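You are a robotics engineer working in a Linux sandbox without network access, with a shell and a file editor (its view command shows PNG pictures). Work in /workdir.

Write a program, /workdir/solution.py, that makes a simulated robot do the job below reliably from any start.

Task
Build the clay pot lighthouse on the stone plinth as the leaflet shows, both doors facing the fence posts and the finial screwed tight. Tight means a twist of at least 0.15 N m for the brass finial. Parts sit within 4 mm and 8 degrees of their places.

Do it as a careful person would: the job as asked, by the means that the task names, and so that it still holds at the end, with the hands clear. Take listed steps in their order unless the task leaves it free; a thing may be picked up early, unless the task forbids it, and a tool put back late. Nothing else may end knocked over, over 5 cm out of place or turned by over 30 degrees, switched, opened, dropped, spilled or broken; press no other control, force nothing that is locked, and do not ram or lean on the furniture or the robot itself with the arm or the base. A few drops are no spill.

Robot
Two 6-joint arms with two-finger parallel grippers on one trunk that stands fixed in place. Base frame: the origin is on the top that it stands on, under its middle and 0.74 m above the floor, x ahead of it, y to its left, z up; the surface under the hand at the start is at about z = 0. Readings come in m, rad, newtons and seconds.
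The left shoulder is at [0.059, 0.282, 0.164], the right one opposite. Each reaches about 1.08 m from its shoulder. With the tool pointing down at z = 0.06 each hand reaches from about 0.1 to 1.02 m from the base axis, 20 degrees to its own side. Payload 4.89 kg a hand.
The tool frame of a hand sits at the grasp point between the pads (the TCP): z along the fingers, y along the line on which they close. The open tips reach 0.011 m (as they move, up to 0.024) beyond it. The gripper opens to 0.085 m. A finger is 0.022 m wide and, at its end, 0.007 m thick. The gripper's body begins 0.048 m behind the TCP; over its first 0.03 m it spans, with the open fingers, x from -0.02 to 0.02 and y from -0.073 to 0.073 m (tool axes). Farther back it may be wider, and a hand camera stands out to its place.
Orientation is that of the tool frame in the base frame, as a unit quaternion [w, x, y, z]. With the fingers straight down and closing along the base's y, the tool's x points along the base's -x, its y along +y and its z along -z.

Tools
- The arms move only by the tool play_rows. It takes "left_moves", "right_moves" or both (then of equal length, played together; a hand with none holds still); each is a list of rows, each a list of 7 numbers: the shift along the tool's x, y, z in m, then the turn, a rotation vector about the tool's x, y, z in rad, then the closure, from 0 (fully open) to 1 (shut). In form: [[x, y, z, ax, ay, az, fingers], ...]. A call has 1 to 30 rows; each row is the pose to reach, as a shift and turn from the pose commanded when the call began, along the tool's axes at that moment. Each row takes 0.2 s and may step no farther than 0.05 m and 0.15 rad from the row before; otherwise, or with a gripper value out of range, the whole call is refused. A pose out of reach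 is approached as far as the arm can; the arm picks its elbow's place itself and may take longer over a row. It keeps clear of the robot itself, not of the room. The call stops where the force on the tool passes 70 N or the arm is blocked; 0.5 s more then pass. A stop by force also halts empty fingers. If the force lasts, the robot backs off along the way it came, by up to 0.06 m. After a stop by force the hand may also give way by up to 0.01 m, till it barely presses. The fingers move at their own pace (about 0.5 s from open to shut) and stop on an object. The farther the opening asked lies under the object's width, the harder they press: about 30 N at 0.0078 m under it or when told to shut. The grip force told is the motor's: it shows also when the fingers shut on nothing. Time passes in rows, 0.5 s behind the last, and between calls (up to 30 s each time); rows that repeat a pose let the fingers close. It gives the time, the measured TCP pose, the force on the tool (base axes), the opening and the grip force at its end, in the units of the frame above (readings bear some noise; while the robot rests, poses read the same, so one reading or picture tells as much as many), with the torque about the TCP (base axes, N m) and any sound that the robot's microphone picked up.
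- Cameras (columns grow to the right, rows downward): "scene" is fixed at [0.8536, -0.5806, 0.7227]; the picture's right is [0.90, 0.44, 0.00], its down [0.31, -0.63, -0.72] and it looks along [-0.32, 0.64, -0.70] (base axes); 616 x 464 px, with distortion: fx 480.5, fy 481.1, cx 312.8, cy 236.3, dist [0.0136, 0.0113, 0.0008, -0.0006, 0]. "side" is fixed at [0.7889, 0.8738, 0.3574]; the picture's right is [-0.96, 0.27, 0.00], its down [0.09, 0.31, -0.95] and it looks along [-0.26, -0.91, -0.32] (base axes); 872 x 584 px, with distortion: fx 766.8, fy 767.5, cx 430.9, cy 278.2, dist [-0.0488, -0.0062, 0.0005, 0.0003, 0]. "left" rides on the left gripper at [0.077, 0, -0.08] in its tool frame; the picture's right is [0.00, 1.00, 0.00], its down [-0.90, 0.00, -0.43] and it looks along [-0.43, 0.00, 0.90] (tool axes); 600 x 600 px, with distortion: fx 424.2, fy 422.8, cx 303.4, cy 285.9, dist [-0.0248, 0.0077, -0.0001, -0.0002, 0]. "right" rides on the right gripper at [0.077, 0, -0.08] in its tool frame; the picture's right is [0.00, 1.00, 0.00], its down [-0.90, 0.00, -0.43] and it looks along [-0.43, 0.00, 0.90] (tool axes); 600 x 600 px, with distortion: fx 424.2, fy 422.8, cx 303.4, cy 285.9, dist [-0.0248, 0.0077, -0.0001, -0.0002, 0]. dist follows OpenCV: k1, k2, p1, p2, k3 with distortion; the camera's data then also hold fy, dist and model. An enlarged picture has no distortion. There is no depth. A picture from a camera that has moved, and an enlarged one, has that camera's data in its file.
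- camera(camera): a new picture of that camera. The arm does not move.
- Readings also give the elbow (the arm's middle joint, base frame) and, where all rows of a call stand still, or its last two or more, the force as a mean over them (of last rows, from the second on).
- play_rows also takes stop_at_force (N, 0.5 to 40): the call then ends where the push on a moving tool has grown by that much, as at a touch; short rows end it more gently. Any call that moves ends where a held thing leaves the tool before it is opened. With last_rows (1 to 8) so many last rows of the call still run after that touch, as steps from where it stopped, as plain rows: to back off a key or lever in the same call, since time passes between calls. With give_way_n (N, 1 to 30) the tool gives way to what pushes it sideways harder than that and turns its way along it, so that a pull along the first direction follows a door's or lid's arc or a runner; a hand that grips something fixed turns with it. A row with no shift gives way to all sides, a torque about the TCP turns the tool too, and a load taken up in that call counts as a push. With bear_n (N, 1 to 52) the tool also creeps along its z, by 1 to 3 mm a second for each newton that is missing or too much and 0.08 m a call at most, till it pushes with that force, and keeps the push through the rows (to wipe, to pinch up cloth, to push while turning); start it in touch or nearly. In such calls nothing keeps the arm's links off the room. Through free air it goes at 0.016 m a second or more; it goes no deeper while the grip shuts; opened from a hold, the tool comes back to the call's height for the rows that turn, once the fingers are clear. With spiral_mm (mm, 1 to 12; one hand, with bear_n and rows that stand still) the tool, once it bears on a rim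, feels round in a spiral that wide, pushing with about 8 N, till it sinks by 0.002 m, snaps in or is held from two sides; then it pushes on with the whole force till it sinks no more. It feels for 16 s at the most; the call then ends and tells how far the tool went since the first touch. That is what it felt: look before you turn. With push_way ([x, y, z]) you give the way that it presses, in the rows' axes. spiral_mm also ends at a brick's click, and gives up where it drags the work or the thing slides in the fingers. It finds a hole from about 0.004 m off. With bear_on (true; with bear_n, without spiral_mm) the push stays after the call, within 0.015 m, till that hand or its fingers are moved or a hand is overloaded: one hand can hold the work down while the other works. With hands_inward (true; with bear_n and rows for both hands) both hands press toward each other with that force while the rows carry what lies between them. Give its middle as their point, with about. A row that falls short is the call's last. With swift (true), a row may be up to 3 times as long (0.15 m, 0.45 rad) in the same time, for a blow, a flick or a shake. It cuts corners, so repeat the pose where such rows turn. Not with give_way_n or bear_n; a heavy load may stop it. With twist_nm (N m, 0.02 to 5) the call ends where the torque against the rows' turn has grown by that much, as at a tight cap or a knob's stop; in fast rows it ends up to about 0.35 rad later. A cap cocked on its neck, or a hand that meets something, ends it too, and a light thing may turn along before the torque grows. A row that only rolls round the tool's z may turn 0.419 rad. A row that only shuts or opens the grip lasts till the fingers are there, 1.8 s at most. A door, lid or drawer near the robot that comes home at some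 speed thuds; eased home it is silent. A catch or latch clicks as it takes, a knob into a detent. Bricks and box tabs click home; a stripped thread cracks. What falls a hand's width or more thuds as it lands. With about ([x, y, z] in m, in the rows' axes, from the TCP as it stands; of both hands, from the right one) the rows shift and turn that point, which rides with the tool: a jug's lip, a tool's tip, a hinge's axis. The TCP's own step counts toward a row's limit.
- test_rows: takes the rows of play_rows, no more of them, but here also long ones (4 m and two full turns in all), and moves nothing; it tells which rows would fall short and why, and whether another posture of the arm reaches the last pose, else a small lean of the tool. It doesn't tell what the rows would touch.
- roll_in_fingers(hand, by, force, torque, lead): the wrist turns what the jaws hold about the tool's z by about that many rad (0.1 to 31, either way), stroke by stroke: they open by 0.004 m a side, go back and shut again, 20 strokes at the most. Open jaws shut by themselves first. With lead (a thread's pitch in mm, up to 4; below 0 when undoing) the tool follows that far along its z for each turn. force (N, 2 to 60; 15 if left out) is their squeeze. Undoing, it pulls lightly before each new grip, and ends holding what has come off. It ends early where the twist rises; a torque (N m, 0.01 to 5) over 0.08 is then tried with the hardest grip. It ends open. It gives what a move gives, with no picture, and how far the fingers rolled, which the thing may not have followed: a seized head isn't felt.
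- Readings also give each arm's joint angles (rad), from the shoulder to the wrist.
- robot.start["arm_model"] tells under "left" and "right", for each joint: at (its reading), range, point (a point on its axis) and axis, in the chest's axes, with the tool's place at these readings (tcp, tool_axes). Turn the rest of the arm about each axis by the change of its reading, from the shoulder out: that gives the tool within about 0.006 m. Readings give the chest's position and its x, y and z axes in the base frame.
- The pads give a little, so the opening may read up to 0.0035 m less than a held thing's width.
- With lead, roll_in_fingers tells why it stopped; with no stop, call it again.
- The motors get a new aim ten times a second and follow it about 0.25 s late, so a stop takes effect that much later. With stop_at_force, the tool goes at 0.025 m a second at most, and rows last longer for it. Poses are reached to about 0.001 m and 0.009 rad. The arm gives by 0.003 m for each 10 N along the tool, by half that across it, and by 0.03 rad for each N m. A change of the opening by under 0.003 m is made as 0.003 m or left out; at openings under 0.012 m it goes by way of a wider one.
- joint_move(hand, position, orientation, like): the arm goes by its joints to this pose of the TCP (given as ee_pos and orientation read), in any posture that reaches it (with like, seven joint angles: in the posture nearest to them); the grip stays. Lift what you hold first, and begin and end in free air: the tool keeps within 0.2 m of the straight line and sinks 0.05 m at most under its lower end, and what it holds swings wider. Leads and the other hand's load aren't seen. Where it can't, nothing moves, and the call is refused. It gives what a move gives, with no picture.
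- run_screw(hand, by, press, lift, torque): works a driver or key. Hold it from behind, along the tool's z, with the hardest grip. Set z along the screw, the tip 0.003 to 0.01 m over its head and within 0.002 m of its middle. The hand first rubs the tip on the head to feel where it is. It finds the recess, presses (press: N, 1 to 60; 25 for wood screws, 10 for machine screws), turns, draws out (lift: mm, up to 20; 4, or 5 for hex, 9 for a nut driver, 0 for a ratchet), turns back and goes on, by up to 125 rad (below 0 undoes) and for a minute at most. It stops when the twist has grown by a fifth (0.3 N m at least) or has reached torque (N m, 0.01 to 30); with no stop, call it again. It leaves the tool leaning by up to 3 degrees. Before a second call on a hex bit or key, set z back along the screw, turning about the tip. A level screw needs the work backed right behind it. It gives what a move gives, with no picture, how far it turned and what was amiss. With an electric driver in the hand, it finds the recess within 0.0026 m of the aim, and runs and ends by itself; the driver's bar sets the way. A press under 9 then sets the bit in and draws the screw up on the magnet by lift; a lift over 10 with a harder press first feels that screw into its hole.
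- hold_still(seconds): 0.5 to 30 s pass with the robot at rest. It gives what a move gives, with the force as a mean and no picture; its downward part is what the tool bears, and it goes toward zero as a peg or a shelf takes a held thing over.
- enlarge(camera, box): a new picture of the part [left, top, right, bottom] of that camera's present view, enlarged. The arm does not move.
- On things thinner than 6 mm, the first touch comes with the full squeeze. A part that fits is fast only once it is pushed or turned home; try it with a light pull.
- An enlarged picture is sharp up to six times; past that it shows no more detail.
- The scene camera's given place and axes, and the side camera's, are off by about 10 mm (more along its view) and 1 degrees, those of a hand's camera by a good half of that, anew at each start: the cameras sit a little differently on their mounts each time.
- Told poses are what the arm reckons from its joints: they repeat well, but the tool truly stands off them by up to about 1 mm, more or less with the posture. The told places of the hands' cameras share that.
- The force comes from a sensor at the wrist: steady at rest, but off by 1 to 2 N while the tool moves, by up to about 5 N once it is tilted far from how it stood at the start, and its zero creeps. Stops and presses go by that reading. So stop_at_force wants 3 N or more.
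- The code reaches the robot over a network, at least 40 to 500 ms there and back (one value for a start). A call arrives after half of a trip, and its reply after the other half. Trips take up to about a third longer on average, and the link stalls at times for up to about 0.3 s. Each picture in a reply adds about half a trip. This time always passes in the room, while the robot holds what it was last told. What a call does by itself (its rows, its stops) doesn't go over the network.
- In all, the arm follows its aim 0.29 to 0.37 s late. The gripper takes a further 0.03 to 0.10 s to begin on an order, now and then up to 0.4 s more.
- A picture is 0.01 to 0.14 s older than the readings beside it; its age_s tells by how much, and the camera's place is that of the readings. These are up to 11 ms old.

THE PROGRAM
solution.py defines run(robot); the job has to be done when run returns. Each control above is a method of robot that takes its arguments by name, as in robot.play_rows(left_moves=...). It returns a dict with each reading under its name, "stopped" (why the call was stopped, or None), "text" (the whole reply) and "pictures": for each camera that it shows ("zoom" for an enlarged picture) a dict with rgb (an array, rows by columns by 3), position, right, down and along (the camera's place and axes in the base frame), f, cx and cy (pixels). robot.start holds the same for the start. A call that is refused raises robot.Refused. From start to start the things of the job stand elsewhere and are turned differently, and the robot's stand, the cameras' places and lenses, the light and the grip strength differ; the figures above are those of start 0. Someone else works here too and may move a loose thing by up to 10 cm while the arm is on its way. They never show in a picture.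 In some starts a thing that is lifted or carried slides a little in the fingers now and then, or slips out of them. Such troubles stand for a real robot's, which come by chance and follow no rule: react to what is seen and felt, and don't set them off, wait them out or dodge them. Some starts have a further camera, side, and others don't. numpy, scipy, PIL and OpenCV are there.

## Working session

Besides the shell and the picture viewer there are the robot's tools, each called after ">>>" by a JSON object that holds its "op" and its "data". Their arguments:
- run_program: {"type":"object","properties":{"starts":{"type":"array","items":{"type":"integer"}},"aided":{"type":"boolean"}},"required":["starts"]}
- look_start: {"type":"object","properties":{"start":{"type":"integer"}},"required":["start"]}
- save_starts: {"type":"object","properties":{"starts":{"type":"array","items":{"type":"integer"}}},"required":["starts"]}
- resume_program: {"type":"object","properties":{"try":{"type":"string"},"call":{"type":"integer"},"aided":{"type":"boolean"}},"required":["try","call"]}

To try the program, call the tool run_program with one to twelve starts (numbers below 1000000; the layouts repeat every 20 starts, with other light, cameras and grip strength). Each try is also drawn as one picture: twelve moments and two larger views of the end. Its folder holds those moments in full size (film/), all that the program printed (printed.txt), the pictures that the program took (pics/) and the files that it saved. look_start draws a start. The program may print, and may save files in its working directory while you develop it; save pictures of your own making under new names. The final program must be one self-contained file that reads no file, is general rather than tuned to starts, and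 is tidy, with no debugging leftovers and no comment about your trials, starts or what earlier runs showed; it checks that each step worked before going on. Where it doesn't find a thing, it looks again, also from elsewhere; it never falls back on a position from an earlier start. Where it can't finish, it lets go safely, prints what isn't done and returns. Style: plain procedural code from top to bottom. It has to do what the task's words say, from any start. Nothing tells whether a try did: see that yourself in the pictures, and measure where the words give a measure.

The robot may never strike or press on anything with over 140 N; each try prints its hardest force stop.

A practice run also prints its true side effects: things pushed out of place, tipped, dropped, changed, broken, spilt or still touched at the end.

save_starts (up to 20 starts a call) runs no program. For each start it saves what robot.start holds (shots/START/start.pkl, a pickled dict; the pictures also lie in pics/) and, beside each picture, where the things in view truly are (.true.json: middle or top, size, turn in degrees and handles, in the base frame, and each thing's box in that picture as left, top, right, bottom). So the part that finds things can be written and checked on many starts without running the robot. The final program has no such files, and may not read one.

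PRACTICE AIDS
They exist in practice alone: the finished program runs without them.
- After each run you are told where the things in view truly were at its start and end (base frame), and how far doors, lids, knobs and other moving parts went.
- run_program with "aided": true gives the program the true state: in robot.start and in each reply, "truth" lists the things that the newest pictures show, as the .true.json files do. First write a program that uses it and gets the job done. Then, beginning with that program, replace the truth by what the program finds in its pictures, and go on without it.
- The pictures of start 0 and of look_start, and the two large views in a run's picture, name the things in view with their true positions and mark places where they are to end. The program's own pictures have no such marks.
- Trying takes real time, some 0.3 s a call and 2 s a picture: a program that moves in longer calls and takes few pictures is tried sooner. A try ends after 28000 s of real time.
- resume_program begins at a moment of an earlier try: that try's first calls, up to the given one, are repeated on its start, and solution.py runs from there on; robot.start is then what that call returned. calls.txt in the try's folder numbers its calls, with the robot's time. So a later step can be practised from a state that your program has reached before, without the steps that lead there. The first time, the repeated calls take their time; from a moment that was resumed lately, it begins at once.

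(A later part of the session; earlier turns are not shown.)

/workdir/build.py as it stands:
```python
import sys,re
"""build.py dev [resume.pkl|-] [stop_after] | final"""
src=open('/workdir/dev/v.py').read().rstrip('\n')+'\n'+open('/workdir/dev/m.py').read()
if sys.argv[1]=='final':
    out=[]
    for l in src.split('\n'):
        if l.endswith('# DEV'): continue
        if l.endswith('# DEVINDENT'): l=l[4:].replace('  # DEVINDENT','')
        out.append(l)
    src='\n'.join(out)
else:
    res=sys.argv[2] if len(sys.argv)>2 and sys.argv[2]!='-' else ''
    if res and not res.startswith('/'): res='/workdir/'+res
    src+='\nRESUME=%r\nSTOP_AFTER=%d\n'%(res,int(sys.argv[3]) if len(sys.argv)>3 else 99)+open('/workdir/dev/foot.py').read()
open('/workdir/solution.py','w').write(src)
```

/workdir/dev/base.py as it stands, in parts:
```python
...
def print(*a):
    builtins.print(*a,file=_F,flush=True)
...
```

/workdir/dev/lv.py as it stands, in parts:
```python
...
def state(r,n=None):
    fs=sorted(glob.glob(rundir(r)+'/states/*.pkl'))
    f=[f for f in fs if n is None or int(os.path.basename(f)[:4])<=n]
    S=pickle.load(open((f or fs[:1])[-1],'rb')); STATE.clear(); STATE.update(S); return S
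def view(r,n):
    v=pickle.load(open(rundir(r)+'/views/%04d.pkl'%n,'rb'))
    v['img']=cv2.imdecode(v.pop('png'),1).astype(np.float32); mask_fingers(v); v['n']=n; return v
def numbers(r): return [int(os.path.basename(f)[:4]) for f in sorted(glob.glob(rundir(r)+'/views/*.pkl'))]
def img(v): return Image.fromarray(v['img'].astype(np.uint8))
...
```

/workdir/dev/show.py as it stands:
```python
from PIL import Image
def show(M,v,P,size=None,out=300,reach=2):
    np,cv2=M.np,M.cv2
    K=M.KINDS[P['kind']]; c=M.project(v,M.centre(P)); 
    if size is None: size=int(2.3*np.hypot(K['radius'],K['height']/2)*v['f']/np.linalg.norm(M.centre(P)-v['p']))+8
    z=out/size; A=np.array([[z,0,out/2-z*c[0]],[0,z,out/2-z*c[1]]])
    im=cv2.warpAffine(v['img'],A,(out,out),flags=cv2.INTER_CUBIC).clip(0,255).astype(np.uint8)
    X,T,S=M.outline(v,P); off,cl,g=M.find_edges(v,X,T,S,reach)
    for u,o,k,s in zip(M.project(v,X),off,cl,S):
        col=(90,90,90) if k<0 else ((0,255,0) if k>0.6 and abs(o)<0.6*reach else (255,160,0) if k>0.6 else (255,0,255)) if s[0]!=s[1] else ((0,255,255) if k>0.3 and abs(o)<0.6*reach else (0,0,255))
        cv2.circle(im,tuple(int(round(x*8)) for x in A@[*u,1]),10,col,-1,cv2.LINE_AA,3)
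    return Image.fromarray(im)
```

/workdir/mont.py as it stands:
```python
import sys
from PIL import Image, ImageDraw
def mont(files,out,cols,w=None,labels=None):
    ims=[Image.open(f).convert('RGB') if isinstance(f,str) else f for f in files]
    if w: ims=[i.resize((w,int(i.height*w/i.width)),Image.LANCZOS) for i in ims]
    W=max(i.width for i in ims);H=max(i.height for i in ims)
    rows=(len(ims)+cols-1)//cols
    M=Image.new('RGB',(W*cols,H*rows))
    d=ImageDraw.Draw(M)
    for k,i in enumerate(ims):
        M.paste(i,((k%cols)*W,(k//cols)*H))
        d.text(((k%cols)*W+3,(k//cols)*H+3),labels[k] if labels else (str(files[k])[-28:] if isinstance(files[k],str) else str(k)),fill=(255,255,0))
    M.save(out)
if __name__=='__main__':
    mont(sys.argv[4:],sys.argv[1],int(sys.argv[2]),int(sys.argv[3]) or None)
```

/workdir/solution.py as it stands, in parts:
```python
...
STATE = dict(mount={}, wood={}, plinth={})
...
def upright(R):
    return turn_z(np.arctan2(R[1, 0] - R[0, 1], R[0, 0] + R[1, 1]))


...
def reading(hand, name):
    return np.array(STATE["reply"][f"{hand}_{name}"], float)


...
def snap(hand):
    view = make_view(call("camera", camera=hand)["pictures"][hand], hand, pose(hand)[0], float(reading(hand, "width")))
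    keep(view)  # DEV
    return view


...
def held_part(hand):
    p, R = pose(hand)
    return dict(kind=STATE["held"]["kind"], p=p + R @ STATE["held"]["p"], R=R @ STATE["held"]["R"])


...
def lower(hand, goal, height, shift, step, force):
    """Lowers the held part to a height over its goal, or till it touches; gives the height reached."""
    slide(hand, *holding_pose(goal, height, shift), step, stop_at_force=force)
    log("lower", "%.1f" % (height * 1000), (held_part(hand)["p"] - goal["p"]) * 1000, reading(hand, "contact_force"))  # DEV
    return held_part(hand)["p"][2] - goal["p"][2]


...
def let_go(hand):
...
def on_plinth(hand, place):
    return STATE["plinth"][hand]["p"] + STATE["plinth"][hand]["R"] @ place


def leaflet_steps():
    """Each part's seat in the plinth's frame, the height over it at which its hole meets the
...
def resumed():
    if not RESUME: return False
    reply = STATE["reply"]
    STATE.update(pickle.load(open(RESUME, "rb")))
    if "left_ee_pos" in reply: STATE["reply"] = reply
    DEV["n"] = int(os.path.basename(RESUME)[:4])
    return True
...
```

```bash
cd /workdir; cat runs/010_start0/trace.txt | cut -c1-260; cat dev/lv.py
```

```text
  20   30.9 plinth right [465.9  28.7   0. ] 0.8969910145162284 0.9911327362060547 [ 2.4 -3.  -4.4 -1.8  3.   3.4]
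  40   68.5 plinth left [465.5  28.5   0. ] 0.9233069934305242 0.9956639409065247 [-8.  -1.1  2.2 -1.1 -0.6 -5.1]
  40   68.5 leaflet [335.   58.7   0. ] [0. 0. 2.] 0.4767766
  40   68.5 found white pot [ 291.7 -249.8   33.1] lean 0.0 score 0.99 True False
  40   68.5 found red pot [ 501.8 -145.2   36.8] lean 0.0 score 0.84 True None
  40   68.5 found small pot [ 612.  -227.2   34.7] lean 0.0 score 0.99 True None
  40   68.5 found saucer [632.4  81.9   6.9] lean 0.0 score 0.94 True None
  40   68.5 found cottage pot [ 495.3 -280.8   29.8] lean 0.0 score 0.85 True True
  40   68.5 found cottage roof [610.4 421.1  17.6] lean 11.6 score 0.98 False None
  40   68.5 found lantern roof [532.9 423.3   8. ] lean 0.0 score 0.88 True None
  40   68.5 found bead [472.1 302.4  22. ] lean 0.0 score 0.87 True None
  40   68.5 found finial [470.8 362.4  21. ] lean 0.0 score 1.00 True None
  40   68.5 found spacer [ 367.1 -107.1   27. ] lean 0.0 score 0.84 True None
  40   68.5 found spacer [ 568.3 -346.4   18. ] lean 0.0 score 0.85 True None
  40   68.5 found post [657.7 186.9  22.1] lean 0.0 score 0.94 True None
  40   68.5 found post [614.7 166.2  22.1] lean 0.0 score 0.95 True None
  40   68.5 found post [673.5 285.7  22.1] lean 0.0 score 0.96 True None
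  40   68.5 found post [381.6 371.5  31. ] lean 0.0 score 0.86 True None
  44   91.1 plan white pot direct inf cost 4.6 right tilt 0 roll 0 yaw 0 [ 291.7 -249.8    0.1] [ 376. -384.    0.]
  47  103.8 confirm white pot [-0.2  0.6  0. ] lean 0.0 score 0.93
  50  107.8 confirm white pot [-0.1  0.2 -0.1] lean 0.1 score 0.81
  51  109.7 gripped 55.9 56.955555555555556
  55  118.6 held tight [-0.1  0.6 -0. ] [0.  0.1 0. ] 0.65 y 0.03
  55  118.6 held loose [-0.3  0.7  0.3] [-0.   0.1 -0. ] 0.68 y 0.12
  56  121.5 lower 5.5 [ 0.2 -0.2  5.8] [ 0.6 -0.4 -1. ]
  57  124.3 lower -4.0 [ 0.2 -0.3  0.1] [ 0.2 -0.3  0.5]
  61  128.7 placed white pot [-0.4 -0.2  0.5] lean 0.2 score 0.97
  61  128.7 plan white pot direct 2.1 cost 2.1 right tilt 68 roll 345 yaw 0 [ 376. -384.    0.] [440.2  68.3  22. ]
  63  133.1 confirm white pot [-0.7 -0.1 -0. ] lean 0.0 score 0.82
  66  137.3 confirm white pot [ 0.2 -0.1 -0.1] lean 0.2 score 0.80
  67  139.1 gripped 58.1 59.44404120645216
  71  146.7 held tight [ 0.1 -0.2  0.2] [-0.1 -0.1 -0.2] 0.66 y 0.09
  71  146.7 held loose [ 0.  -0.2  0.4] [-0.1 -0.  -0.3] 0.68 y 0.13
  72  151.1 lower 144.0 [  0.1  -0.7 143.4] [ 0.4 -2.  -1.1]
  74  154.4 lower 135.0 [ -0.1   0.2 135.5] [ 0.4 -1.9 -1.4]
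  75  157.1 lower 90.5 [ 0.2  0.1 90.6] [ 0.4 -2.4 -0.9]
  76  159.8 lower 45.6 [-0.3 -0.4 45.5] [ 0.8 -2.2 -1.4]
  77  162.3 lower 4.0 [0.4 0.  4. ] [ 0.5 -2.5 -1.3]
  78  164.6 lower -4.0 [ 0.4 -0.2 -0.1] [ 0.3 -2.1  0.4]
  82  168.7 placed white pot [-0.1  0.3  0. ] lean 0.4 score 0.66
  82  168.7 plan spacer direct 2.7 cost 2.7 right tilt 60 roll 345 yaw 0 [ 568.3 -346.4   -0. ] [440.2  68.3  88. ]
  84  174.2 confirm spacer [ 0.2 -0.1 -0. ] lean 0.0 score 0.78
  87  178.3 confirm spacer [ 0.4 -0.1 -0. ] lean 0.0 score 0.71
  89  180.6 gripped 20.7 20.994228887306136
  92  186.6 held tight [-0.2  0.1  0.5] [-0.2  0.1 -0.3] 0.90 y -0.10
  92  186.6 held loose [-1.2  0.2  1.8] [-0.2 -0.5 -0.4] 0.92 y -0.05
  93  188.3 lower 140.0 [ -0.3   0.2 139.8] [ 0.2 -2.1 -0.4]
  95  191.4 lower 131.0 [  0.2  -0.6 131.5] [-0.2 -2.3 -0.4]
  96  193.9 lower 86.5 [ 0.2  0.2 86. ] [ 0.1 -2.5 -0.6]
  97  196.6 lower 41.0 [ 0.   0.  41.8] [ 0.3 -2.4 -0.7]
  98  198.8 lower 4.0 [0.1 0.3 3.2] [ 0.1 -2.2 -0.6]
  99  201.5 lower -4.0 [ 0.1  0.  -0.9] [ 0.3 -2.6  0.4]
 103  205.5 placed spacer [-0.2  0.2 -0.4] lean 0.5 score 0.86
 103  205.5 plan red pot direct 2.4 cost 2.4 right tilt 68 roll 15 yaw 330 [ 501.7 -145.2    9.3] [440.2  68.3  73. ]
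 105  208.6 confirm red pot [ 0.2  0.1 -0. ] lean 0.1 score 0.81
 108  212.7 confirm red pot [0.1 0.1 0. ] lean 0.2 score 0.81
 109  214.8 gripped 52.5 53.48587987616459
 112  220.2 held tight [-0.1 -0.3  0.4] [-0.  -0.1 -0. ] 0.65 y 0.06
 112  220.2 held loose [-0.3 -0.2  0.7] [-0.1  0.  -0.1] 0.65 y 0.09
 113  224.0 lower 104.0 [  0.2   0.1 103.1] [ 0.3 -2.2 -1.5]
 115  227.3 lower 95.0 [-0.5  0.  94.9] [ 0.3 -2.4 -1.4]
 116  229.8 lower 49.9 [ 0.6 -0.1 49.9] [ 0.2 -2.4 -1.3]
 117  232.5 lower 4.9 [ 0.1 -0.1  4.9] [ 0.1 -2.3 -1.1]
 118  235.1 lower -4.0 [ 0.1 -0.1  0.8] [ 0.1 -2.4  0.1]
 122  239.1 placed red pot [-0.7  0.3  0.7] lean 1.0 score 0.73
 122  239.1 plan spacer direct 2.6 cost 2.6 right tilt 40 roll 345 yaw 0 [ 367.1 -107.1    9. ] [440.2  68.3 128. ]
 124  242.5 confirm spacer [ 0.4 -0.1 -0. ] lean 0.0 score 0.52
 127  246.7 confirm spacer [ 0.1 -0.1 -0.1] lean 0.0 score 0.56
 128  248.0 gripped 20.7 20.994228887306136
 131  252.8 held tight [-0.1  0.   0.4] [-0.3 -0.5 -0.2] 0.85 y -0.11
 131  252.8 held loose [-0.9  0.   1.4] [-0.4 -0.6 -0.3] 0.88 y -0.08
 132  254.3 lower 100.0 [ -0.1  -0.  100. ] [-0.3 -1.8 -0.7]
 134  257.7 lower 91.0 [ 0.2  0.1 90.8] [ 0.2 -1.6 -0.7]
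 135  260.2 lower 45.8 [-0.5 -0.3 46.1] [-0.3 -1.5 -0.6]
 136  262.7 lower 4.0 [-0.4 -0.1  3.9] [ 0.2 -1.7 -0.5]
 137  265.0 lower -4.0 [-0.2 -0.1  0.6] [ 0.2 -1.7  0.1]
 141  269.0 placed spacer [-0.9 -0.3 -0.1] lean 0.4 score 0.76
 141  269.0 plan small pot direct 1.9 cost 1.9 right tilt 60 roll 330 yaw 0 [ 611.9 -227.2    9.2] [440.2  68.3 117. ]
 143  273.0 confirm small pot [-0.1  0.1  0. ] lean 0.0 score 0.92
 146  277.2 confirm small pot [ 0.2 -0.1  0.4] lean 0.1 score 0.91
 148  280.0 gripped 47.4 48.26490727705251
 151  286.2 held tight [ 0.3 -0.2 -0. ] [0.  0.2 0. ] 0.75 y -0.16
 151  286.2 held loose [ 0.6 -0.2 -0.2] [-0.   0.4 -0.1] 0.80 y -0.18
 152  289.7 lower 64.0 [ 0.5 -0.1 63.8] [ 0.  -2.  -0.8]
 154  292.9 lower 55.0 [ 0.5  0.1 55.2] [-0.1 -2.1 -1.1]
 155  295.6 lower 10.2 [-0.3  0.1 10.2] [ 0.3 -2.  -1.1]
 156  296.7 lower 4.0 [-0.1  0.6  4.2] [ 0.2 -2.1 -0.9]
 157  298.6 lower -4.0 [-0.1  0.3  2.3] [ 0.2 -2.   0.1]
 161  302.6 placed small pot [-0.9  0.3  1.2] lean 0.3 score 0.72
 161  302.6 plan saucer direct 2.5 cost 2.5 right tilt 0 roll 45 yaw 0 [632.4  81.9   0.1] [440.2  68.3 168. ]
 163  307.2 confirm saucer [0.2 0.3 0.1] lean 0.0 score 0.96
 166  311.2 confirm saucer [-0.1  0.2  0. ] lean 0.0 score 0.89
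 168  313.9 gripped 54.0 54.4
 171  318.8 held tight [-0.  -0.1 -0.1] [0.  0.3 0. ] 0.89 y -0.01
 171  318.8 held loose [ 0.1 -0.2 -0.5] [-0.1  1.2  0. ] 0.85 y -0.04
 172  320.5 lower 60.0 [ 0.3  0.1 59.8] [ 0.2 -0.4 -0.2]
 174  324.0 lower 51.0 [-0.3 -0.  50.4] [ 0.3  0.1 -0.2]
 175  326.7 lower 5.4 [-0.2 -0.1  5.5] [ 0.1 -0.3 -0.2]
 176  329.0 lower -4.0 [-0.4  0.2  1.9] [ 0.6 -0.4  0.9]
 180  333.0 placed saucer [-0.3  0.   1.4] lean 0.5 score 0.84
 180  333.0 plan bead direct 3.3 cost 3.3 left tilt 0 roll 270 yaw 0 [472.1 302.4   9. ] [440.2  68.3 172.7]
 183  340.8 confirm bead [ 0.  -0.5 -0. ] lean 0.0 score 0.90
 186  345.0 confirm bead [ 0.1 -0.4 -0. ] lean 0.0 score 0.89
 188  347.1 gripped 28.1 27.79567024554856
 191  352.1 held tight [0.  0.2 0.1] [ 0.  -0.2  0. ] 0.83 y -0.15
 191  352.1 held loose [-0.1  0.2  0.3] [ 0.1 -0.3  0. ] 0.83 y -0.13
 192  353.8 lower 55.3 [-0.3 -0.1 55.8] [ 0.4 -0.4  0.7]
 194  357.2 lower 46.3 [-0.   0.1 46.5] [0.  0.  0.5]
 195  359.9 lower 4.0 [0.3 0.1 3.4] [ 0.5 -0.2  0.4]
 196  361.8 lower -4.0 [ 0.5 -0.1  2. ] [ 0.6 -0.3  1. ]
 200  365.8 placed bead [ 0.4 -0.   0.4] lean 0.2 score 0.77
 200  365.8 plan lantern roof direct 2.6 cost 2.6 left tilt 0 roll 270 yaw 0 [532.9 423.3   0. ] [440.2  68.3 198.7]
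 202  370.2 confirm lantern roof [ 0.2 -0.7  0. ] lean 0.0 score 0.83
 205  374.3 confirm lantern roof [-0.3  0.   0.3] lean 0.0 score 0.90
 206  376.2 gripped 42.2 41.99707078858011
 209  381.8 held tight [-0.3 -0.6 -0.1] [ 0.1  0.2 -0. ] 0.95 y 0.02
 209  381.8 held loose [-0.3 -0.6 -0.2] [ 0.3  0.2 -0. ] 0.96 y 0.02
 210  383.5 lower 29.3 [ 0.5 -0.2 29.8] [0.7 0.3 0.3]
 212  386.9 lower 20.3 [ 0.4 -0.1 20. ] [0.6 0.1 0.3]
 213  388.4 lower 4.0 [-0.9  0.4  3.7] [0.4 0.1 0.5]
 214  390.1 lower -4.0 [-0.4 -0.4  2.5] [0.4 0.4 1.6]
 218  394.3 placed lantern roof [-0.5 -0.5  1. ] lean 0.2 score 0.84
 218  394.3 plan finial direct 2.1 cost 2.1 left tilt 0 roll 45 yaw 0 [470.8 362.4   9. ] [440.2  68.3 214.7]
 221  400.3 confirm finial [ 0.2  0.  -0. ] lean 0.0 score 0.98
 224  404.2 confirm finial [0.2 0.3 0. ] lean 0.0 score 0.98
 225  405.5 gripped 23.3 23.995006276540956
 227  408.1 STOP stopped in row 3 (left hand): the held thing left the tool; the commanded pose is now the measured one
 227  408.1 TROUBLE the finial slipped out of the fingers
 237  428.4 found finial [469.6 362.5  21.1] lean 0.0 score 0.73 True None
 237  428.4 plan finial direct 2.1 cost 2.1 left tilt 0 roll 45 yaw 0 [469.6 362.5   9.1] [440.2  68.3 214.7]
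 239  431.9 confirm finial [ 0.4 -0.2 -0. ] lean 0.0 score 0.98
 242  435.9 confirm finial [0.5 0.6 0.1] lean 0.0 score 0.95
 243  437.2 gripped 23.3 23.995006276540956
 246  442.4 held tight [-0.3  0.6 -0.1] [-0.  -0.2 -0. ] 0.97 y -0.01
 246  442.4 held loose [-0.3  0.6 -0.1] [ 0.  -0.7 -0. ] 0.98 y 0.04
 247  444.1 lower 12.3 [ 0.4 -0.5 12.1] [ 0.  -0.2  0.4]
 248  446.3 lower 5.3 [0.2 1.  8. ] [-0.6  1.8  1.2]
 249  507.6  [0.21, -0.37, 0.35]
left_wrist_torque: [0.04, 0.05, -0.01]
left_width: 0.0355
left_grasp_force: 0.1
left_joint angles: [0.478, 0.044, 0.0, 1.791, 1.84, 1.559, -2.738]
left_elbow: [0.0729, 0.4048, 0.589]
right_ee_pos: [0.3507, -0.2894, 0.4896]
right_orientation: [-0.002, -0.001, 1.0, -0.001]
right_contact_force: [0.3, -0.2, -0.4]
right_mean force: [0.17, -0.33, -0.53]
right_wrist_torque: [0.02, 0.08, 0.01]
right_width: 0.0851
right_grasp_force: 0.0
right_joint angles: [-0.01, -0.387, 0.0, 1.497, 1.105, 1.573, -0.012]
right_elbow: [-0.1011, -0.411, 0.557]
chest position: [-0.0001, 0.0001, 0.1641]
chest axes: [[1.0, 0.0, 0.0], [0.0, 1.0, 0.0], [0.0, 0.0, 1.0]]
fingers rolled: 19.722
strokes: 7
 250  560.1 STOP the twist at the wrist rose to the torque asked for
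 250  560.1 left_width: 0.0355
left_grasp_force: 0.0
left_joint angles: [0.478, 0.037, 0.0, 1.81, 1.868, 1.557, -0.257]
left_elbow: [0.0709, 0.4069, 0.589]
right_ee_pos: [0.3507, -0.2894, 0.4896]
right_orientation: [-0.002, -0.001, 1.0, -0.001]
right_contact_force: [0.1, -0.6, -0.7]
right_mean force: [0.16, -0.62, -0.65]
right_wrist_torque: [0.08, 0.05, 0.02]
right_width: 0.0851
right_grasp_force: 0.1
right_joint angles: [-0.01, -0.387, 0.0, 1.497, 1.105, 1.573, -0.012]
right_elbow: [-0.1011, -0.411, 0.557]
chest position: [-0.0001, 0.0001, 0.1641]
chest axes: [[1.0, 0.0, 0.0], [0.0, 1.0, 0.0], [0.0, 0.0, 1.0]]
fingers rolled: 9.669
strokes: 6
stopped: the twist at the wrist rose to the torque asked for
 254  564.5 placed finial [-0.2  0.1 -0.1] lean 0.2 score 0.70
 254  564.5 plan cottage pot direct 2.1 cost 2.1 right tilt 60 roll 345 yaw 0 [ 495.3 -280.8    9. ] [438.7 -26.7  22. ]
 257  571.5 confirm cottage pot [0.1 0.3 0. ] lean 0.0 score 0.93
 260  575.7 confirm cottage pot [ 0.3 -0.   0.6] lean 0.1 score 0.85
 262  578.5 gripped 44.4 46.56497596455407
 265  583.2 held tight [ 0.5 -0.9 -0.1] [-0.1  0.5 -0.1] 0.82 y -0.01
 265  583.2 held loose [ 0.9 -0.9 -0.4] [-0.1  0.8 -0.2] 0.88 y -0.03
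 266  586.3 lower 19.4 [ 0.3 -0.1 19.2] [ 0.4 -2.6 -0.9]
 268  589.5 lower 10.4 [-0.1  0.  10.9] [ 0.1 -2.7 -1.2]
 269  590.6 lower 4.0 [-0.3 -0.   4.1] [ 0.4 -2.6 -0.8]
 270  592.7 lower -4.0 [-0.1 -0.3  1.4] [ 0.1 -2.6 -0.2]
 274  596.8 placed cottage pot [-0.6 -0.3  1. ] lean 0.4 score 0.78
 274  596.8 plan cottage roof direct 4.7 cost 4.7 left tilt 20 roll 255 yaw 90 [610.5 418.6   5.7] [438.7 -26.7  63.6]
 277  605.3 confirm cottage roof [ 0.2 -0.1  1.4] lean 12.3 score 1.00
 280  609.5 confirm cottage roof [-0.2 -0.8  0.7] lean 6.7 score 1.00
 282  612.4 gripped 46.199999999999996 47.597424515739625
 286  620.6 held tight [ 0.4  0.  -0. ] [ 0.  -0.2  0. ] 0.98 y 0.11
 286  620.6 held loose [0.9 0.  1.8] [ 0.1 -7.7  0. ] 1.00 y 0.12
 287  622.3 lower 15.4 [-0.7 -0.1 15.2] [-1.  -1.2  0.5]
 289  625.4 lower 6.4 [-0.3  0.6  9.9] [-1.8 -0.7 -0.3]
 292  629.0 lower 6.4 [ 1.3  1.3 11.1] [-1.4 -1.9  0.2]
 295  633.0 lower 6.4 [-0.4  1.4  7.3] [-1.5 -2.7  0.5]
 296  633.9 lower 4.0 [-0.2  1.2  4.8] [-0.8 -2.   2.8]
 297  635.6 lower -4.0 [-0.1  1.4  2.9] [-1.  -1.9  1.3]
 301  639.7 placed cottage roof [-0.5  1.4  1.2] lean 0.1 score 1.00
 301  639.7 plan post direct 2.0 cost 2.0 right tilt 0 roll 30 yaw 0 [614.7 166.2   0.1] [521.  -45.4   6. ]
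 304  651.2 confirm post [0.9 0.3 0. ] lean 0.0 score 0.96
 307  655.3 confirm post [ 0.1  0.1 -0.1] lean 0.1 score 0.80
 308  656.6 gripped 14.1 13.99147157826734
 311  661.2 held tight [ 0.1 -0.1 -0.1] [-0.  -0.1  0. ] 0.52 y 0.14
 311  661.2 held loose [ 2.8 -0.2 -1.2] [-0.  -3.1 -0. ] 0.49 y 0.02
 312  663.3 lower 20.0 [-0.2  0.3 20.4] [ 0.2 -1.2 -0.4]
 314  666.6 lower 11.0 [ 0.4  0.7 14.8] [0.3 0.3 0.3]
 317  670.6 lower 11.0 [ 0.8  0.6 14.9] [-0.2 -0.4  0.1]
 320  674.5 lower 11.0 [-0.3  1.3 14.3] [ 1.4 -0.6 -0.8]
 323  678.4 lower 11.0 [-0.9  0.4 15. ] [ 0.4 -0.7  0.2]
 326  681.8 lower 11.0 [-0.1 -1.3 16.2] [-0.1 -0.8  0. ]
 329  685.1 lower 11.0 [ 0.8 -1.6 16.1] [-0.2 -0.8 -0.1]
 332  688.6 lower 11.0 [ 2.8  2.1 16.1] [ 0.  -1.3 -0.1]
 335  692.4 lower 11.0 [ 1.   3.1 15.7] [ 0.2 -1.5  0.3]
 338  696.3 lower 11.0 [-1.1  2.4 15.1] [ 0.5 -1.3 -0.1]
 341  699.7 lower 11.0 [-2.1  1.6 16.1] [ 0.2 -1.   0.2]
 344  703.1 lower 11.0 [-3.2  0.  16. ] [-0.2 -1.   0.3]
 347  706.6 lower 11.0 [-2.8 -2.7 16. ] [ 0.6 -0.9 -0.2]
 350  710.1 lower 11.0 [-1.3 -2.8 16.2] [ 0.  -0.9  0.2]
 353  713.4 lower 11.0 [ 1.2 -3.3 16. ] [ 0.2 -0.5 -0.1]
 356  716.8 lower 11.0 [ 2.5 -1.6 16. ] [ 0.1 -1.2  0. ]
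 359  720.3 lower 11.0 [ 3.4 -0.3 15.9] [ 0.3 -0.7  0. ]
 362  723.7 lower 11.0 [ 4.4  1.3 16.1] [ 0.4 -0.7 -0.1]
 365  727.5 lower 11.0 [ 3.4  3.1 16.2] [ 0.  -0.7  0.2]
 368  731.3 lower 11.0 [ 1.6  3.9 15.9] [ 0.1 -0.9  0.2]
 371  734.5 lower 11.0 [-0.7  4.8 16.1] [ 0.2 -1.4 -0.3]
 374  738.0 lower 11.0 [-1.9  3.5 16.1] [ 0.3 -1.1  0. ]
 377  741.4 lower 11.0 [-4.1  1.9 16.2] [ 0.2 -1.2 -0.1]
 380  745.1 lower 11.0 [-4.3 -0.1 16.2] [-0.1 -0.9  0.1]
 383  748.5 lower 11.0 [-4.2 -1.8 16.1] [-0.2 -1.3 -0.3]
 386  752.4 lower 11.0 [-2.5 -3.5 16.1] [ 0.  -0.8  0. ]
 389  756.1 lower 11.0 [-0.4 -4.3 16.1] [ 0.3 -0.9  0.3]
 392  759.8 lower 11.0 [ 1.2 -4.3 16.1] [-0.3 -1.2  0.4]
 395  763.1 lower 11.0 [ 3.4 -2.6 16.1] [ 0.3 -0.8  0. ]
 398  766.7 lower 11.0 [ 3.9 -1.3 16.1] [ 0.4 -1.  -0.1]
 399  767.5 TROUBLE the post doesn't go on
import sys,pickle,glob,os; sys.path.insert(0,'/workdir'); sys.path.insert(0,'/workdir/dev')
import solution as M
from solution import *
from show import show
from mont import mont
from PIL import Image
def rundir(r): return r if '/' in r else '/workdir/runs/'+r
def state(r,n=None):
    fs=sorted(glob.glob(rundir(r)+'/states/*.pkl'))
    f=[f for f in fs if n is None or int(os.path.basename(f)[:4])<=n]
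    S=pickle.load(open((f or fs[:1])[-1],'rb')); STATE.clear(); STATE.update(S); return S
def view(r,n):
    v=pickle.load(open(rundir(r)+'/views/%04d.pkl'%n,'rb'))
    v['img']=cv2.imdecode(v.pop('png'),1).astype(np.float32); mask_fingers(v); v['n']=n; return v
def numbers(r): return [int(os.path.basename(f)[:4]) for f in sorted(glob.glob(rundir(r)+'/views/*.pkl'))]
def img(v): return Image.fromarray(v['img'].astype(np.uint8))
M.log=lambda *a:print(*a)
```

View /workdir/start0/pics/000_scene.png

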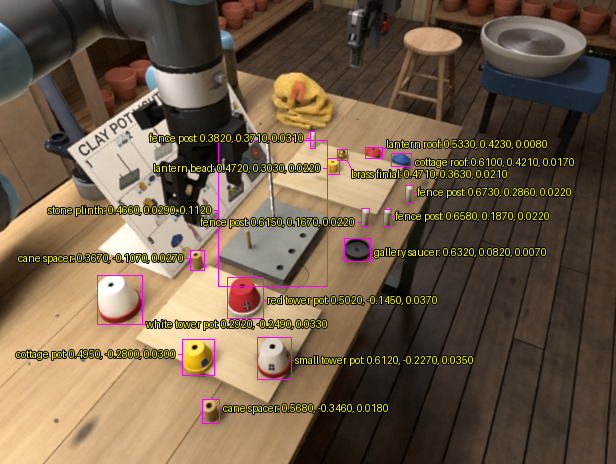

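```bash
cd /workdir; ls pics start0/pics runs/002_start5/pics runs/003_start4/pics | head -60; sed -n '/^31[0-9] /p' runs/010_start0/moves.txt | cut -c1-220; tail -22 runs/010_start2/trace.txt | cut -c1-200; grep -n TROUBLE runs/010_start2/trace.txt
```

```text
pics:
s7.png
t.png
t2.png

runs/002_start5/pics:
000_left.json
000_left.png
000_right.json
000_right.png
000_scene.json
000_scene.png
000_side.json
000_side.png
001_zoom.json
001_zoom.png
002_zoom.json
002_zoom.png
003_zoom.json
003_zoom.png
004_zoom.json
004_zoom.png
005_zoom.json
005_zoom.png
006_zoom.json
006_zoom.png
007_zoom.json
007_zoom.png

runs/003_start4/pics:
000_left.json
000_left.png
000_right.json
000_right.png
000_scene.json
000_scene.png
000_side.json
000_side.png

start0/pics:
000_left.json
000_left.png
000_right.json
000_right.png
000_scene.json
000_scene.png
000_side.json
000_side.png
310 661.2 play_rows right 12 [521.6 -45.7 101.6] F [0.4, -0.6, -0.1] T [0.08, 0.08, 0.02] w 0.0141 29.9 [0.454, 0.368, 0.0, 1.789, 2.154, 1.571, -0.079] None
312 663.3 play_rows right 6 [521.  -45.1  76.2] F [0.2, -1.2, -0.4] T [0.18, 0.05, 0.0] w 0.0141 29.2 [0.456, 0.403, 0.0, 1.815, 2.215, 1.571, -0.086] None
313 664.2 play_rows right 1 [520.8 -45.1  75.3] F [0.3, -0.6, -0.3] T [0.09, 0.09, 0.02] w 0.0141 29.8 [0.456, 0.405, 0.0, 1.815, 2.218, 1.571, -0.086] None
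314 666.6 play_rows right 9 [521.3 -44.4  70.6] F [0.3, 0.3, 0.3] T [0.15, 0.04, 0.01] w 0.0141 29.8 [0.459, 0.414, 0.0, 1.819, 2.229, 1.578, -0.08] stopped in row 9 (right hand): the force on the tool changed by as much
315 667.6 play_rows right 1 [520.8 -46.   73.8] F [0.1, -0.7, -0.4] T [0.12, 0.02, 0.02] w 0.0141 29.7 [0.457, 0.403, 0.0, 1.826, 2.234, 1.58, -0.082] None
316 668.5 play_rows right 1 [522.1 -44.3  74.6] F [0.2, -0.8, -0.4] T [0.12, 0.04, 0.0] w 0.0141 29.4 [0.456, 0.408, 0.0, 1.813, 2.218, 1.569, -0.084] None
317 670.6 play_rows right 8 [521.8 -44.4  70.7] F [-0.2, -0.4, 0.1] T [0.07, 0.08, 0.0] w 0.0141 29.6 [0.459, 0.415, 0.0, 1.815, 2.227, 1.58, -0.08] stopped in row 7 (right hand): the force on the tool changed by as much
318 671.5 play_rows right 1 [522.8 -43.9  73.5] F [-0.1, -0.8, -0.7] T [0.12, 0.0, 0.0] w 0.0141 29.1 [0.459, 0.412, 0.0, 1.81, 2.22, 1.58, -0.08] None
319 672.4 play_rows right 1 [520.6 -43.8  74.7] F [0.6, -1.0, -1.2] T [0.18, 0.11, -0.01] w 0.0141 29.8 [0.457, 0.407, 0.0, 1.815, 2.22, 1.569, -0.082] None
 252  569.8 lower 10.4 [ 0.3 -0.2 10.3] [-0.3  0.  -0.2]
 253  571.0 lower 4.0 [-0.5 -0.2  4.3] [ 0.2 -0.4 -1.1]
 254  572.9 lower -4.0 [-0.6 -0.3  0.9] [-0.8 -1.   0.6]
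 258  577.1 placed cottage pot [-0.8 -0.4  1.3] lean 0.1 score 0.82
 258  577.1 plan cottage roof direct 2.4 cost 2.4 right tilt 0 roll 15 yaw 15 [609.1  81.    0.3] [414.5 -38.9  63.6]
 261  585.0 confirm cottage roof [0.2 0.3 0.1] lean 0.0 score 1.00
 264  589.2 confirm cottage roof [-0.3 -0.2  0.4] lean 0.1 score 0.97
 265  591.2 gripped 47.6 47.597424515739625
 268  597.6 held tight [ 0.4  0.6 -0.1] [-0.   0.1  0. ] 0.76 y 0.53
 268  597.6 held loose [ 0.4  0.7 -0.1] [-0.1  0.2  0. ] 0.76 y 0.55
 269  599.1 lower 15.4 [-0.3  0.4 15.5] [-0.4 -0.4  0. ]
 271  602.7 lower 6.4 [0.1 0.7 7.7] [-0.6 -0.9  1.2]
 272  603.7 lower 4.0 [-0.4 -0.3  4.5] [-0.6  0.6  0.4]
 273  605.8 lower -4.0 [-0.2 -0.3  1.4] [-0.7 -0.6  0.4]
 277  610.0 placed cottage roof [-0.1  0.5  1.2] lean 0.3 score 1.00
 277  610.0 plan post direct 1.7 cost 1.7 right tilt 0 roll 75 yaw 60 [669.8  67.7   0.2] [494.7 -65.1   6. ]
 279  616.9 confirm post [ 0.3  0.2 -0. ] lean 0.0 score 0.98
 282  621.1 confirm post [-0.2 -0.1 -0.1] lean 0.1 score 0.90
 283  622.4 gripped 13.6 13.99147157826734
 286  626.7 held tight [0.2 0.6 0. ] [-0.1  0.1  0. ] 0.19 y 0.28
 286  626.7 held loose [ 1.3  0.5 -0.6] [-0.7  2.7  0. ] 0.31 y 0.19
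 286  626.7 TROUBLE the post has shifted in the fingers
24:  49  100.0 TROUBLE the white pot slipped out of the fingers
197: 286  626.7 TROUBLE the post has shifted in the fingers
```

```bash
cd /workdir; cat > /tmp/a.py <<'E'
import sys; sys.path.insert(0,'/workdir/dev')
from lv import *
state('010_start0')
print(numbers('010_start0')[-20:])
ims=[img(view('010_start0',n)) for n in (8,10,307,311)]
mont(ims,'/tmp/m.png',2,600)
E
python3 /tmp/a.py; cat mont.py dev/show.py
```

```text
[221, 224, 233, 235, 237, 239, 242, 246, 254, 257, 260, 265, 274, 277, 280, 286, 301, 304, 307, 311]
import sys
from PIL import Image, ImageDraw
def mont(files,out,cols,w=None,labels=None):
    ims=[Image.open(f).convert('RGB') if isinstance(f,str) else f for f in files]
    if w: ims=[i.resize((w,int(i.height*w/i.width)),Image.LANCZOS) for i in ims]
    W=max(i.width for i in ims);H=max(i.height for i in ims)
    rows=(len(ims)+cols-1)//cols
    M=Image.new('RGB',(W*cols,H*rows))
    d=ImageDraw.Draw(M)
    for k,i in enumerate(ims):
        M.paste(i,((k%cols)*W,(k//cols)*H))
        d.text(((k%cols)*W+3,(k//cols)*H+3),labels[k] if labels else (str(files[k])[-28:] if isinstance(files[k],str) else str(k)),fill=(255,255,0))
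    M.save(out)
if __name__=='__main__':
    mont(sys.argv[4:],sys.argv[1],int(sys.argv[2]),int(sys.argv[3]) or None)
from PIL import Image
def show(M,v,P,size=None,out=300,reach=2):
    np,cv2=M.np,M.cv2
    K=M.KINDS[P['kind']]; c=M.project(v,M.centre(P)); 
    if size is None: size=int(2.3*np.hypot(K['radius'],K['height']/2)*v['f']/np.linalg.norm(M.centre(P)-v['p']))+8
    z=out/size; A=np.array([[z,0,out/2-z*c[0]],[0,z,out/2-z*c[1]]])
    im=cv2.warpAffine(v['img'],A,(out,out),flags=cv2.INTER_CUBIC).clip(0,255).astype(np.uint8)
    X,T,S=M.outline(v,P); off,cl,g=M.find_edges(v,X,T,S,reach)
    for u,o,k,s in zip(M.project(v,X),off,cl,S):
        col=(90,90,90) if k<0 else ((0,255,0) if k>0.6 and abs(o)<0.6*reach else (255,160,0) if k>0.6 else (255,0,255)) if s[0]!=s[1] else ((0,255,255) if k>0.3 and abs(o)<0.6*reach else (0,0,255))
        cv2.circle(im,tuple(int(round(x*8)) for x in A@[*u,1]),10,col,-1,cv2.LINE_AA,3)
    return Image.fromarray(im)
```

View /tmp/m.png

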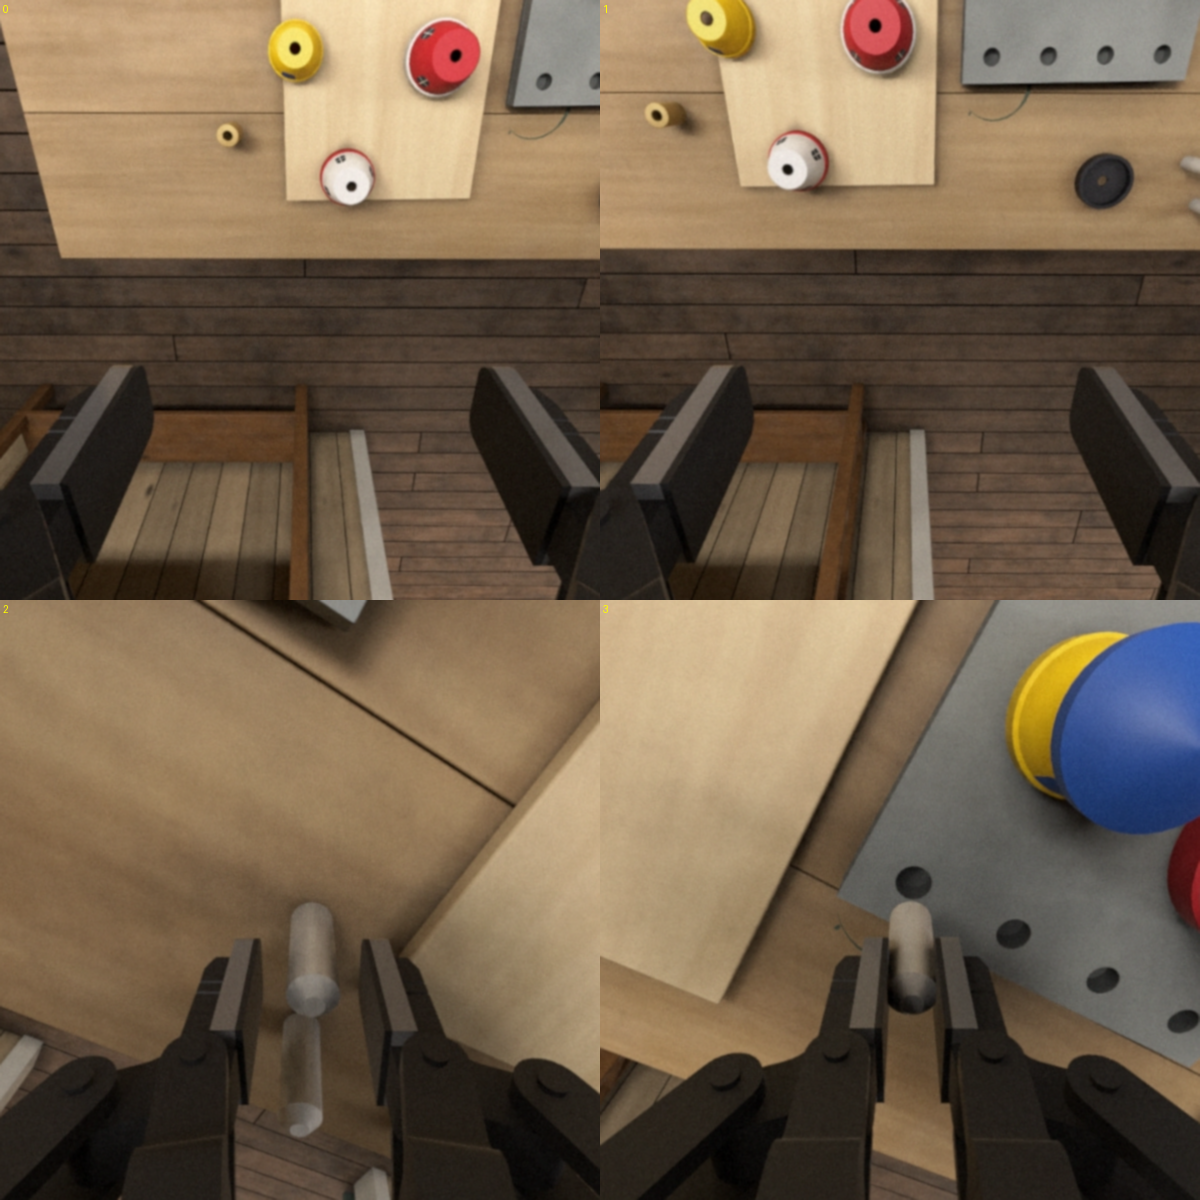

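```bash
cd /workdir; python3 mont.py /tmp/n.png 4 480 runs/002_start5/pics/00[1-7]_zoom.png; python3 -c "
from PIL import Image
for k in range(1,8): print(Image.open('runs/002_start5/pics/00%d_zoom.png'%k).size)"; cat shots/0/*scene*.true.json 2>/dev/null | head -c 1500; ls shots/0 shots/0/pics
```

```text
(616, 462)
(616, 462)
(616, 462)
(616, 462)
(616, 462)
(616, 462)
(616, 462)
shots/0:
pics
start.pkl

shots/0/pics:
000_left.json
000_left.png
000_left.true.json
000_right.json
000_right.png
000_right.true.json
000_scene.json
000_scene.png
000_scene.true.json
000_side.json
000_side.png
000_side.true.json
```

View /tmp/n.png

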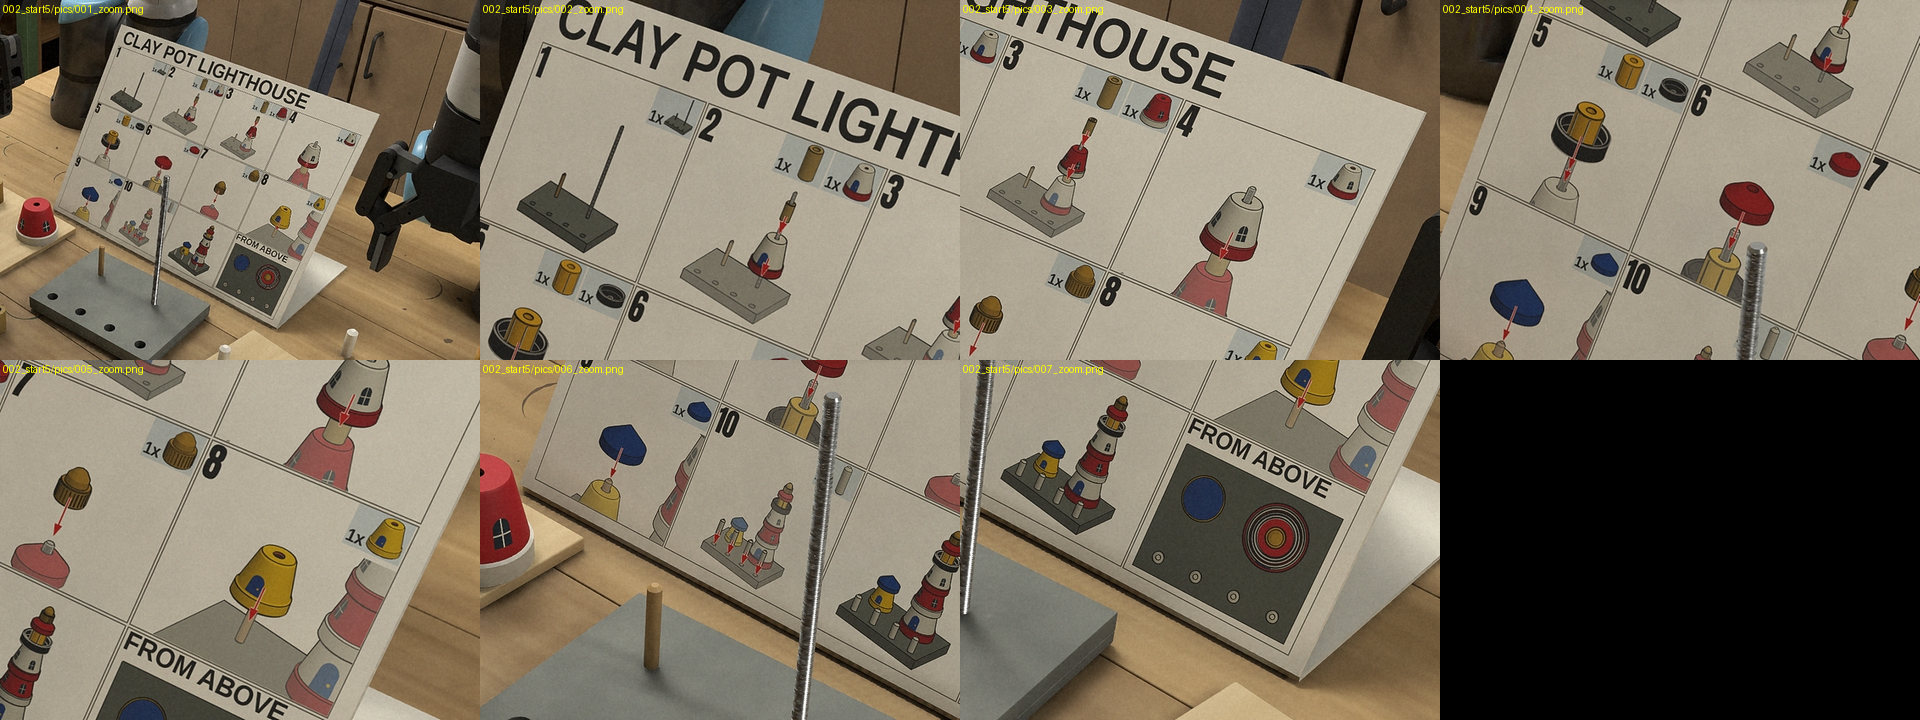

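```bash
cd /workdir; ls runs/010_start0/states | tail -5; sed -n 311p runs/010_start0/calls.txt | cut -c1-200; cat > exp.sh <<'E'
#!/bin/bash
# exp.sh state.pkl  < body
python3 build.py dev $1
cat >> solution.py <<'F'

def _run(robot):
    STATE.update(robot=robot, reply=robot.start)
    resumed()
    experiment()
F
cat >> solution.py
E
chmod +x exp.sh; ./exp.sh runs/010_start0/states/0311_hover.pkl <<'E'
def experiment():
    hand="right"
    step=leaflet_steps()[11]
    goal=dict(step,p=on_plinth(hand,step["place"]),R=upright(held_part(hand)["R"]))
    sh=np.array([0.0003,0.0015,0])
    lower(hand,goal,0.019,sh,0.005,5)
    snap(hand)
    for f in (4,8,12,20,28):
        lower(hand,goal,-0.002,sh,0.001,f)
        print(f,(held_part(hand)["p"]-goal["p"])*1000,reading(hand,"contact_force"),STATE["reply"]["stopped"], [l for l in STATE["reply"]["text"].split("\n") if "sound" in l or "click" in l])
    snap(hand)
    let_go(hand)
    snap(hand)
E
```

```text
0274_step.pkl
0286_hover.pkl
0301_step.pkl
0311_hover.pkl
0399_end.pkl
311 661.3 s camera
```

>>> {"op": "resume_program", "data": {"try": "010_start0", "call": 311}}

```text
start 0: the program ran to its end; ended at 680 s after 12 calls; force stops 0; side effects: none; picture: runs/011_start0/film.png
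truly, at the start (base frame, m): stone plinth middle [0.466, 0.029, 0.112], turned 91.0 degrees; white tower pot middle [0.292, -0.249, 0.033], turned -128.0 degrees; cane spacer middle [0.568, -0.346, 0.018], turned -46.0 degrees; red tower pot middle [0.502, -0.145, 0.037], turned 91.0 degrees; cane spacer middle [0.367, -0.107, 0.027], turned -79.0 degrees; small tower pot middle [0.612, -0.227, 0.035], turned 69.0 degrees; gallery saucer middle [0.632, 0.082, 0.007], turned -144.0 degrees; lantern bead middle [0.472, 0.303, 0.022], turned 91.0 degrees; lantern roof middle [0.533, 0.423, 0.008], turned 57.0 degrees; cottage pot middle [0.495, -0.28, 0.03], turned 72.0 degrees; cottage roof middle [0.61, 0.421, 0.017], turned 177.0 degrees; fence post middle [0.382, 0.371, 0.031], turned 17.0 degrees; fence post middle [0.615, 0.167, 0.022], turned 57.0 degrees; fence post middle [0.673, 0.286, 0.022], turned -18.0 degrees; fence post middle [0.658, 0.187, 0.022], turned -132.0 degrees; brass finial middle [0.471, 0.363, 0.021], turned 91.0 degrees
truly, at the end (base frame, m): stone plinth middle [0.465, 0.03, 0.112], turned 91.0 degrees; white tower pot middle [0.439, 0.069, 0.055], turned 92.0 degrees; cane spacer middle [0.439, 0.069, 0.106], turned -45.0 degrees; red tower pot middle [0.439, 0.069, 0.101], turned 62.0 degrees; cane spacer middle [0.438, 0.069, 0.147], turned -79.0 degrees; small tower pot middle [0.438, 0.069, 0.144], turned 69.0 degrees; gallery saucer middle [0.439, 0.069, 0.176], turned -145.0 degrees; lantern bead middle [0.439, 0.07, 0.187], turned 91.0 degrees; lantern roof middle [0.438, 0.069, 0.208], turned 57.0 degrees; cottage pot middle [0.438, -0.027, 0.043], turned 91.0 degrees; cottage roof middle [0.438, -0.025, 0.076], turned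 -90.0 degrees; fence post middle [0.382, 0.371, 0.031], turned 17.0 degrees; fence post middle [0.521, -0.044, 0.032], turned 60.0 degrees; fence post middle [0.673, 0.286, 0.022], turned -18.0 degrees; fence post middle [0.658, 0.187, 0.022], turned -132.0 degrees; brass finial middle [0.439, 0.069, 0.228], turned -175.0 degrees
4 [0.6 1.6 4.1] [-0.2 -0.7  0. ] stopped in row 18 (right hand): the force on the tool changed by as much as was asked; the commanded pose now lies on the row's line, as far along as the tool got []
8 [0.6 1.6 4.1] [-0.3 -0.8  0.6] stopped in row 6 (right hand): the force on the tool changed by as much as was asked; the commanded pose now lies on the row's line, as far along as the tool got []
12 [0.2 1.8 4.1] [-0.4 -0.8  0.9] stopped in row 7 (right hand): the force on the tool changed by as much as was asked; the commanded pose now lies on the row's line, as far along as the tool got []
20 [1.2 1.9 3.7] [-2.2 -0.9 13.5] None []
28 [1.2 1.8 0.1] [-0.3 -0.9 16.6] None []
```

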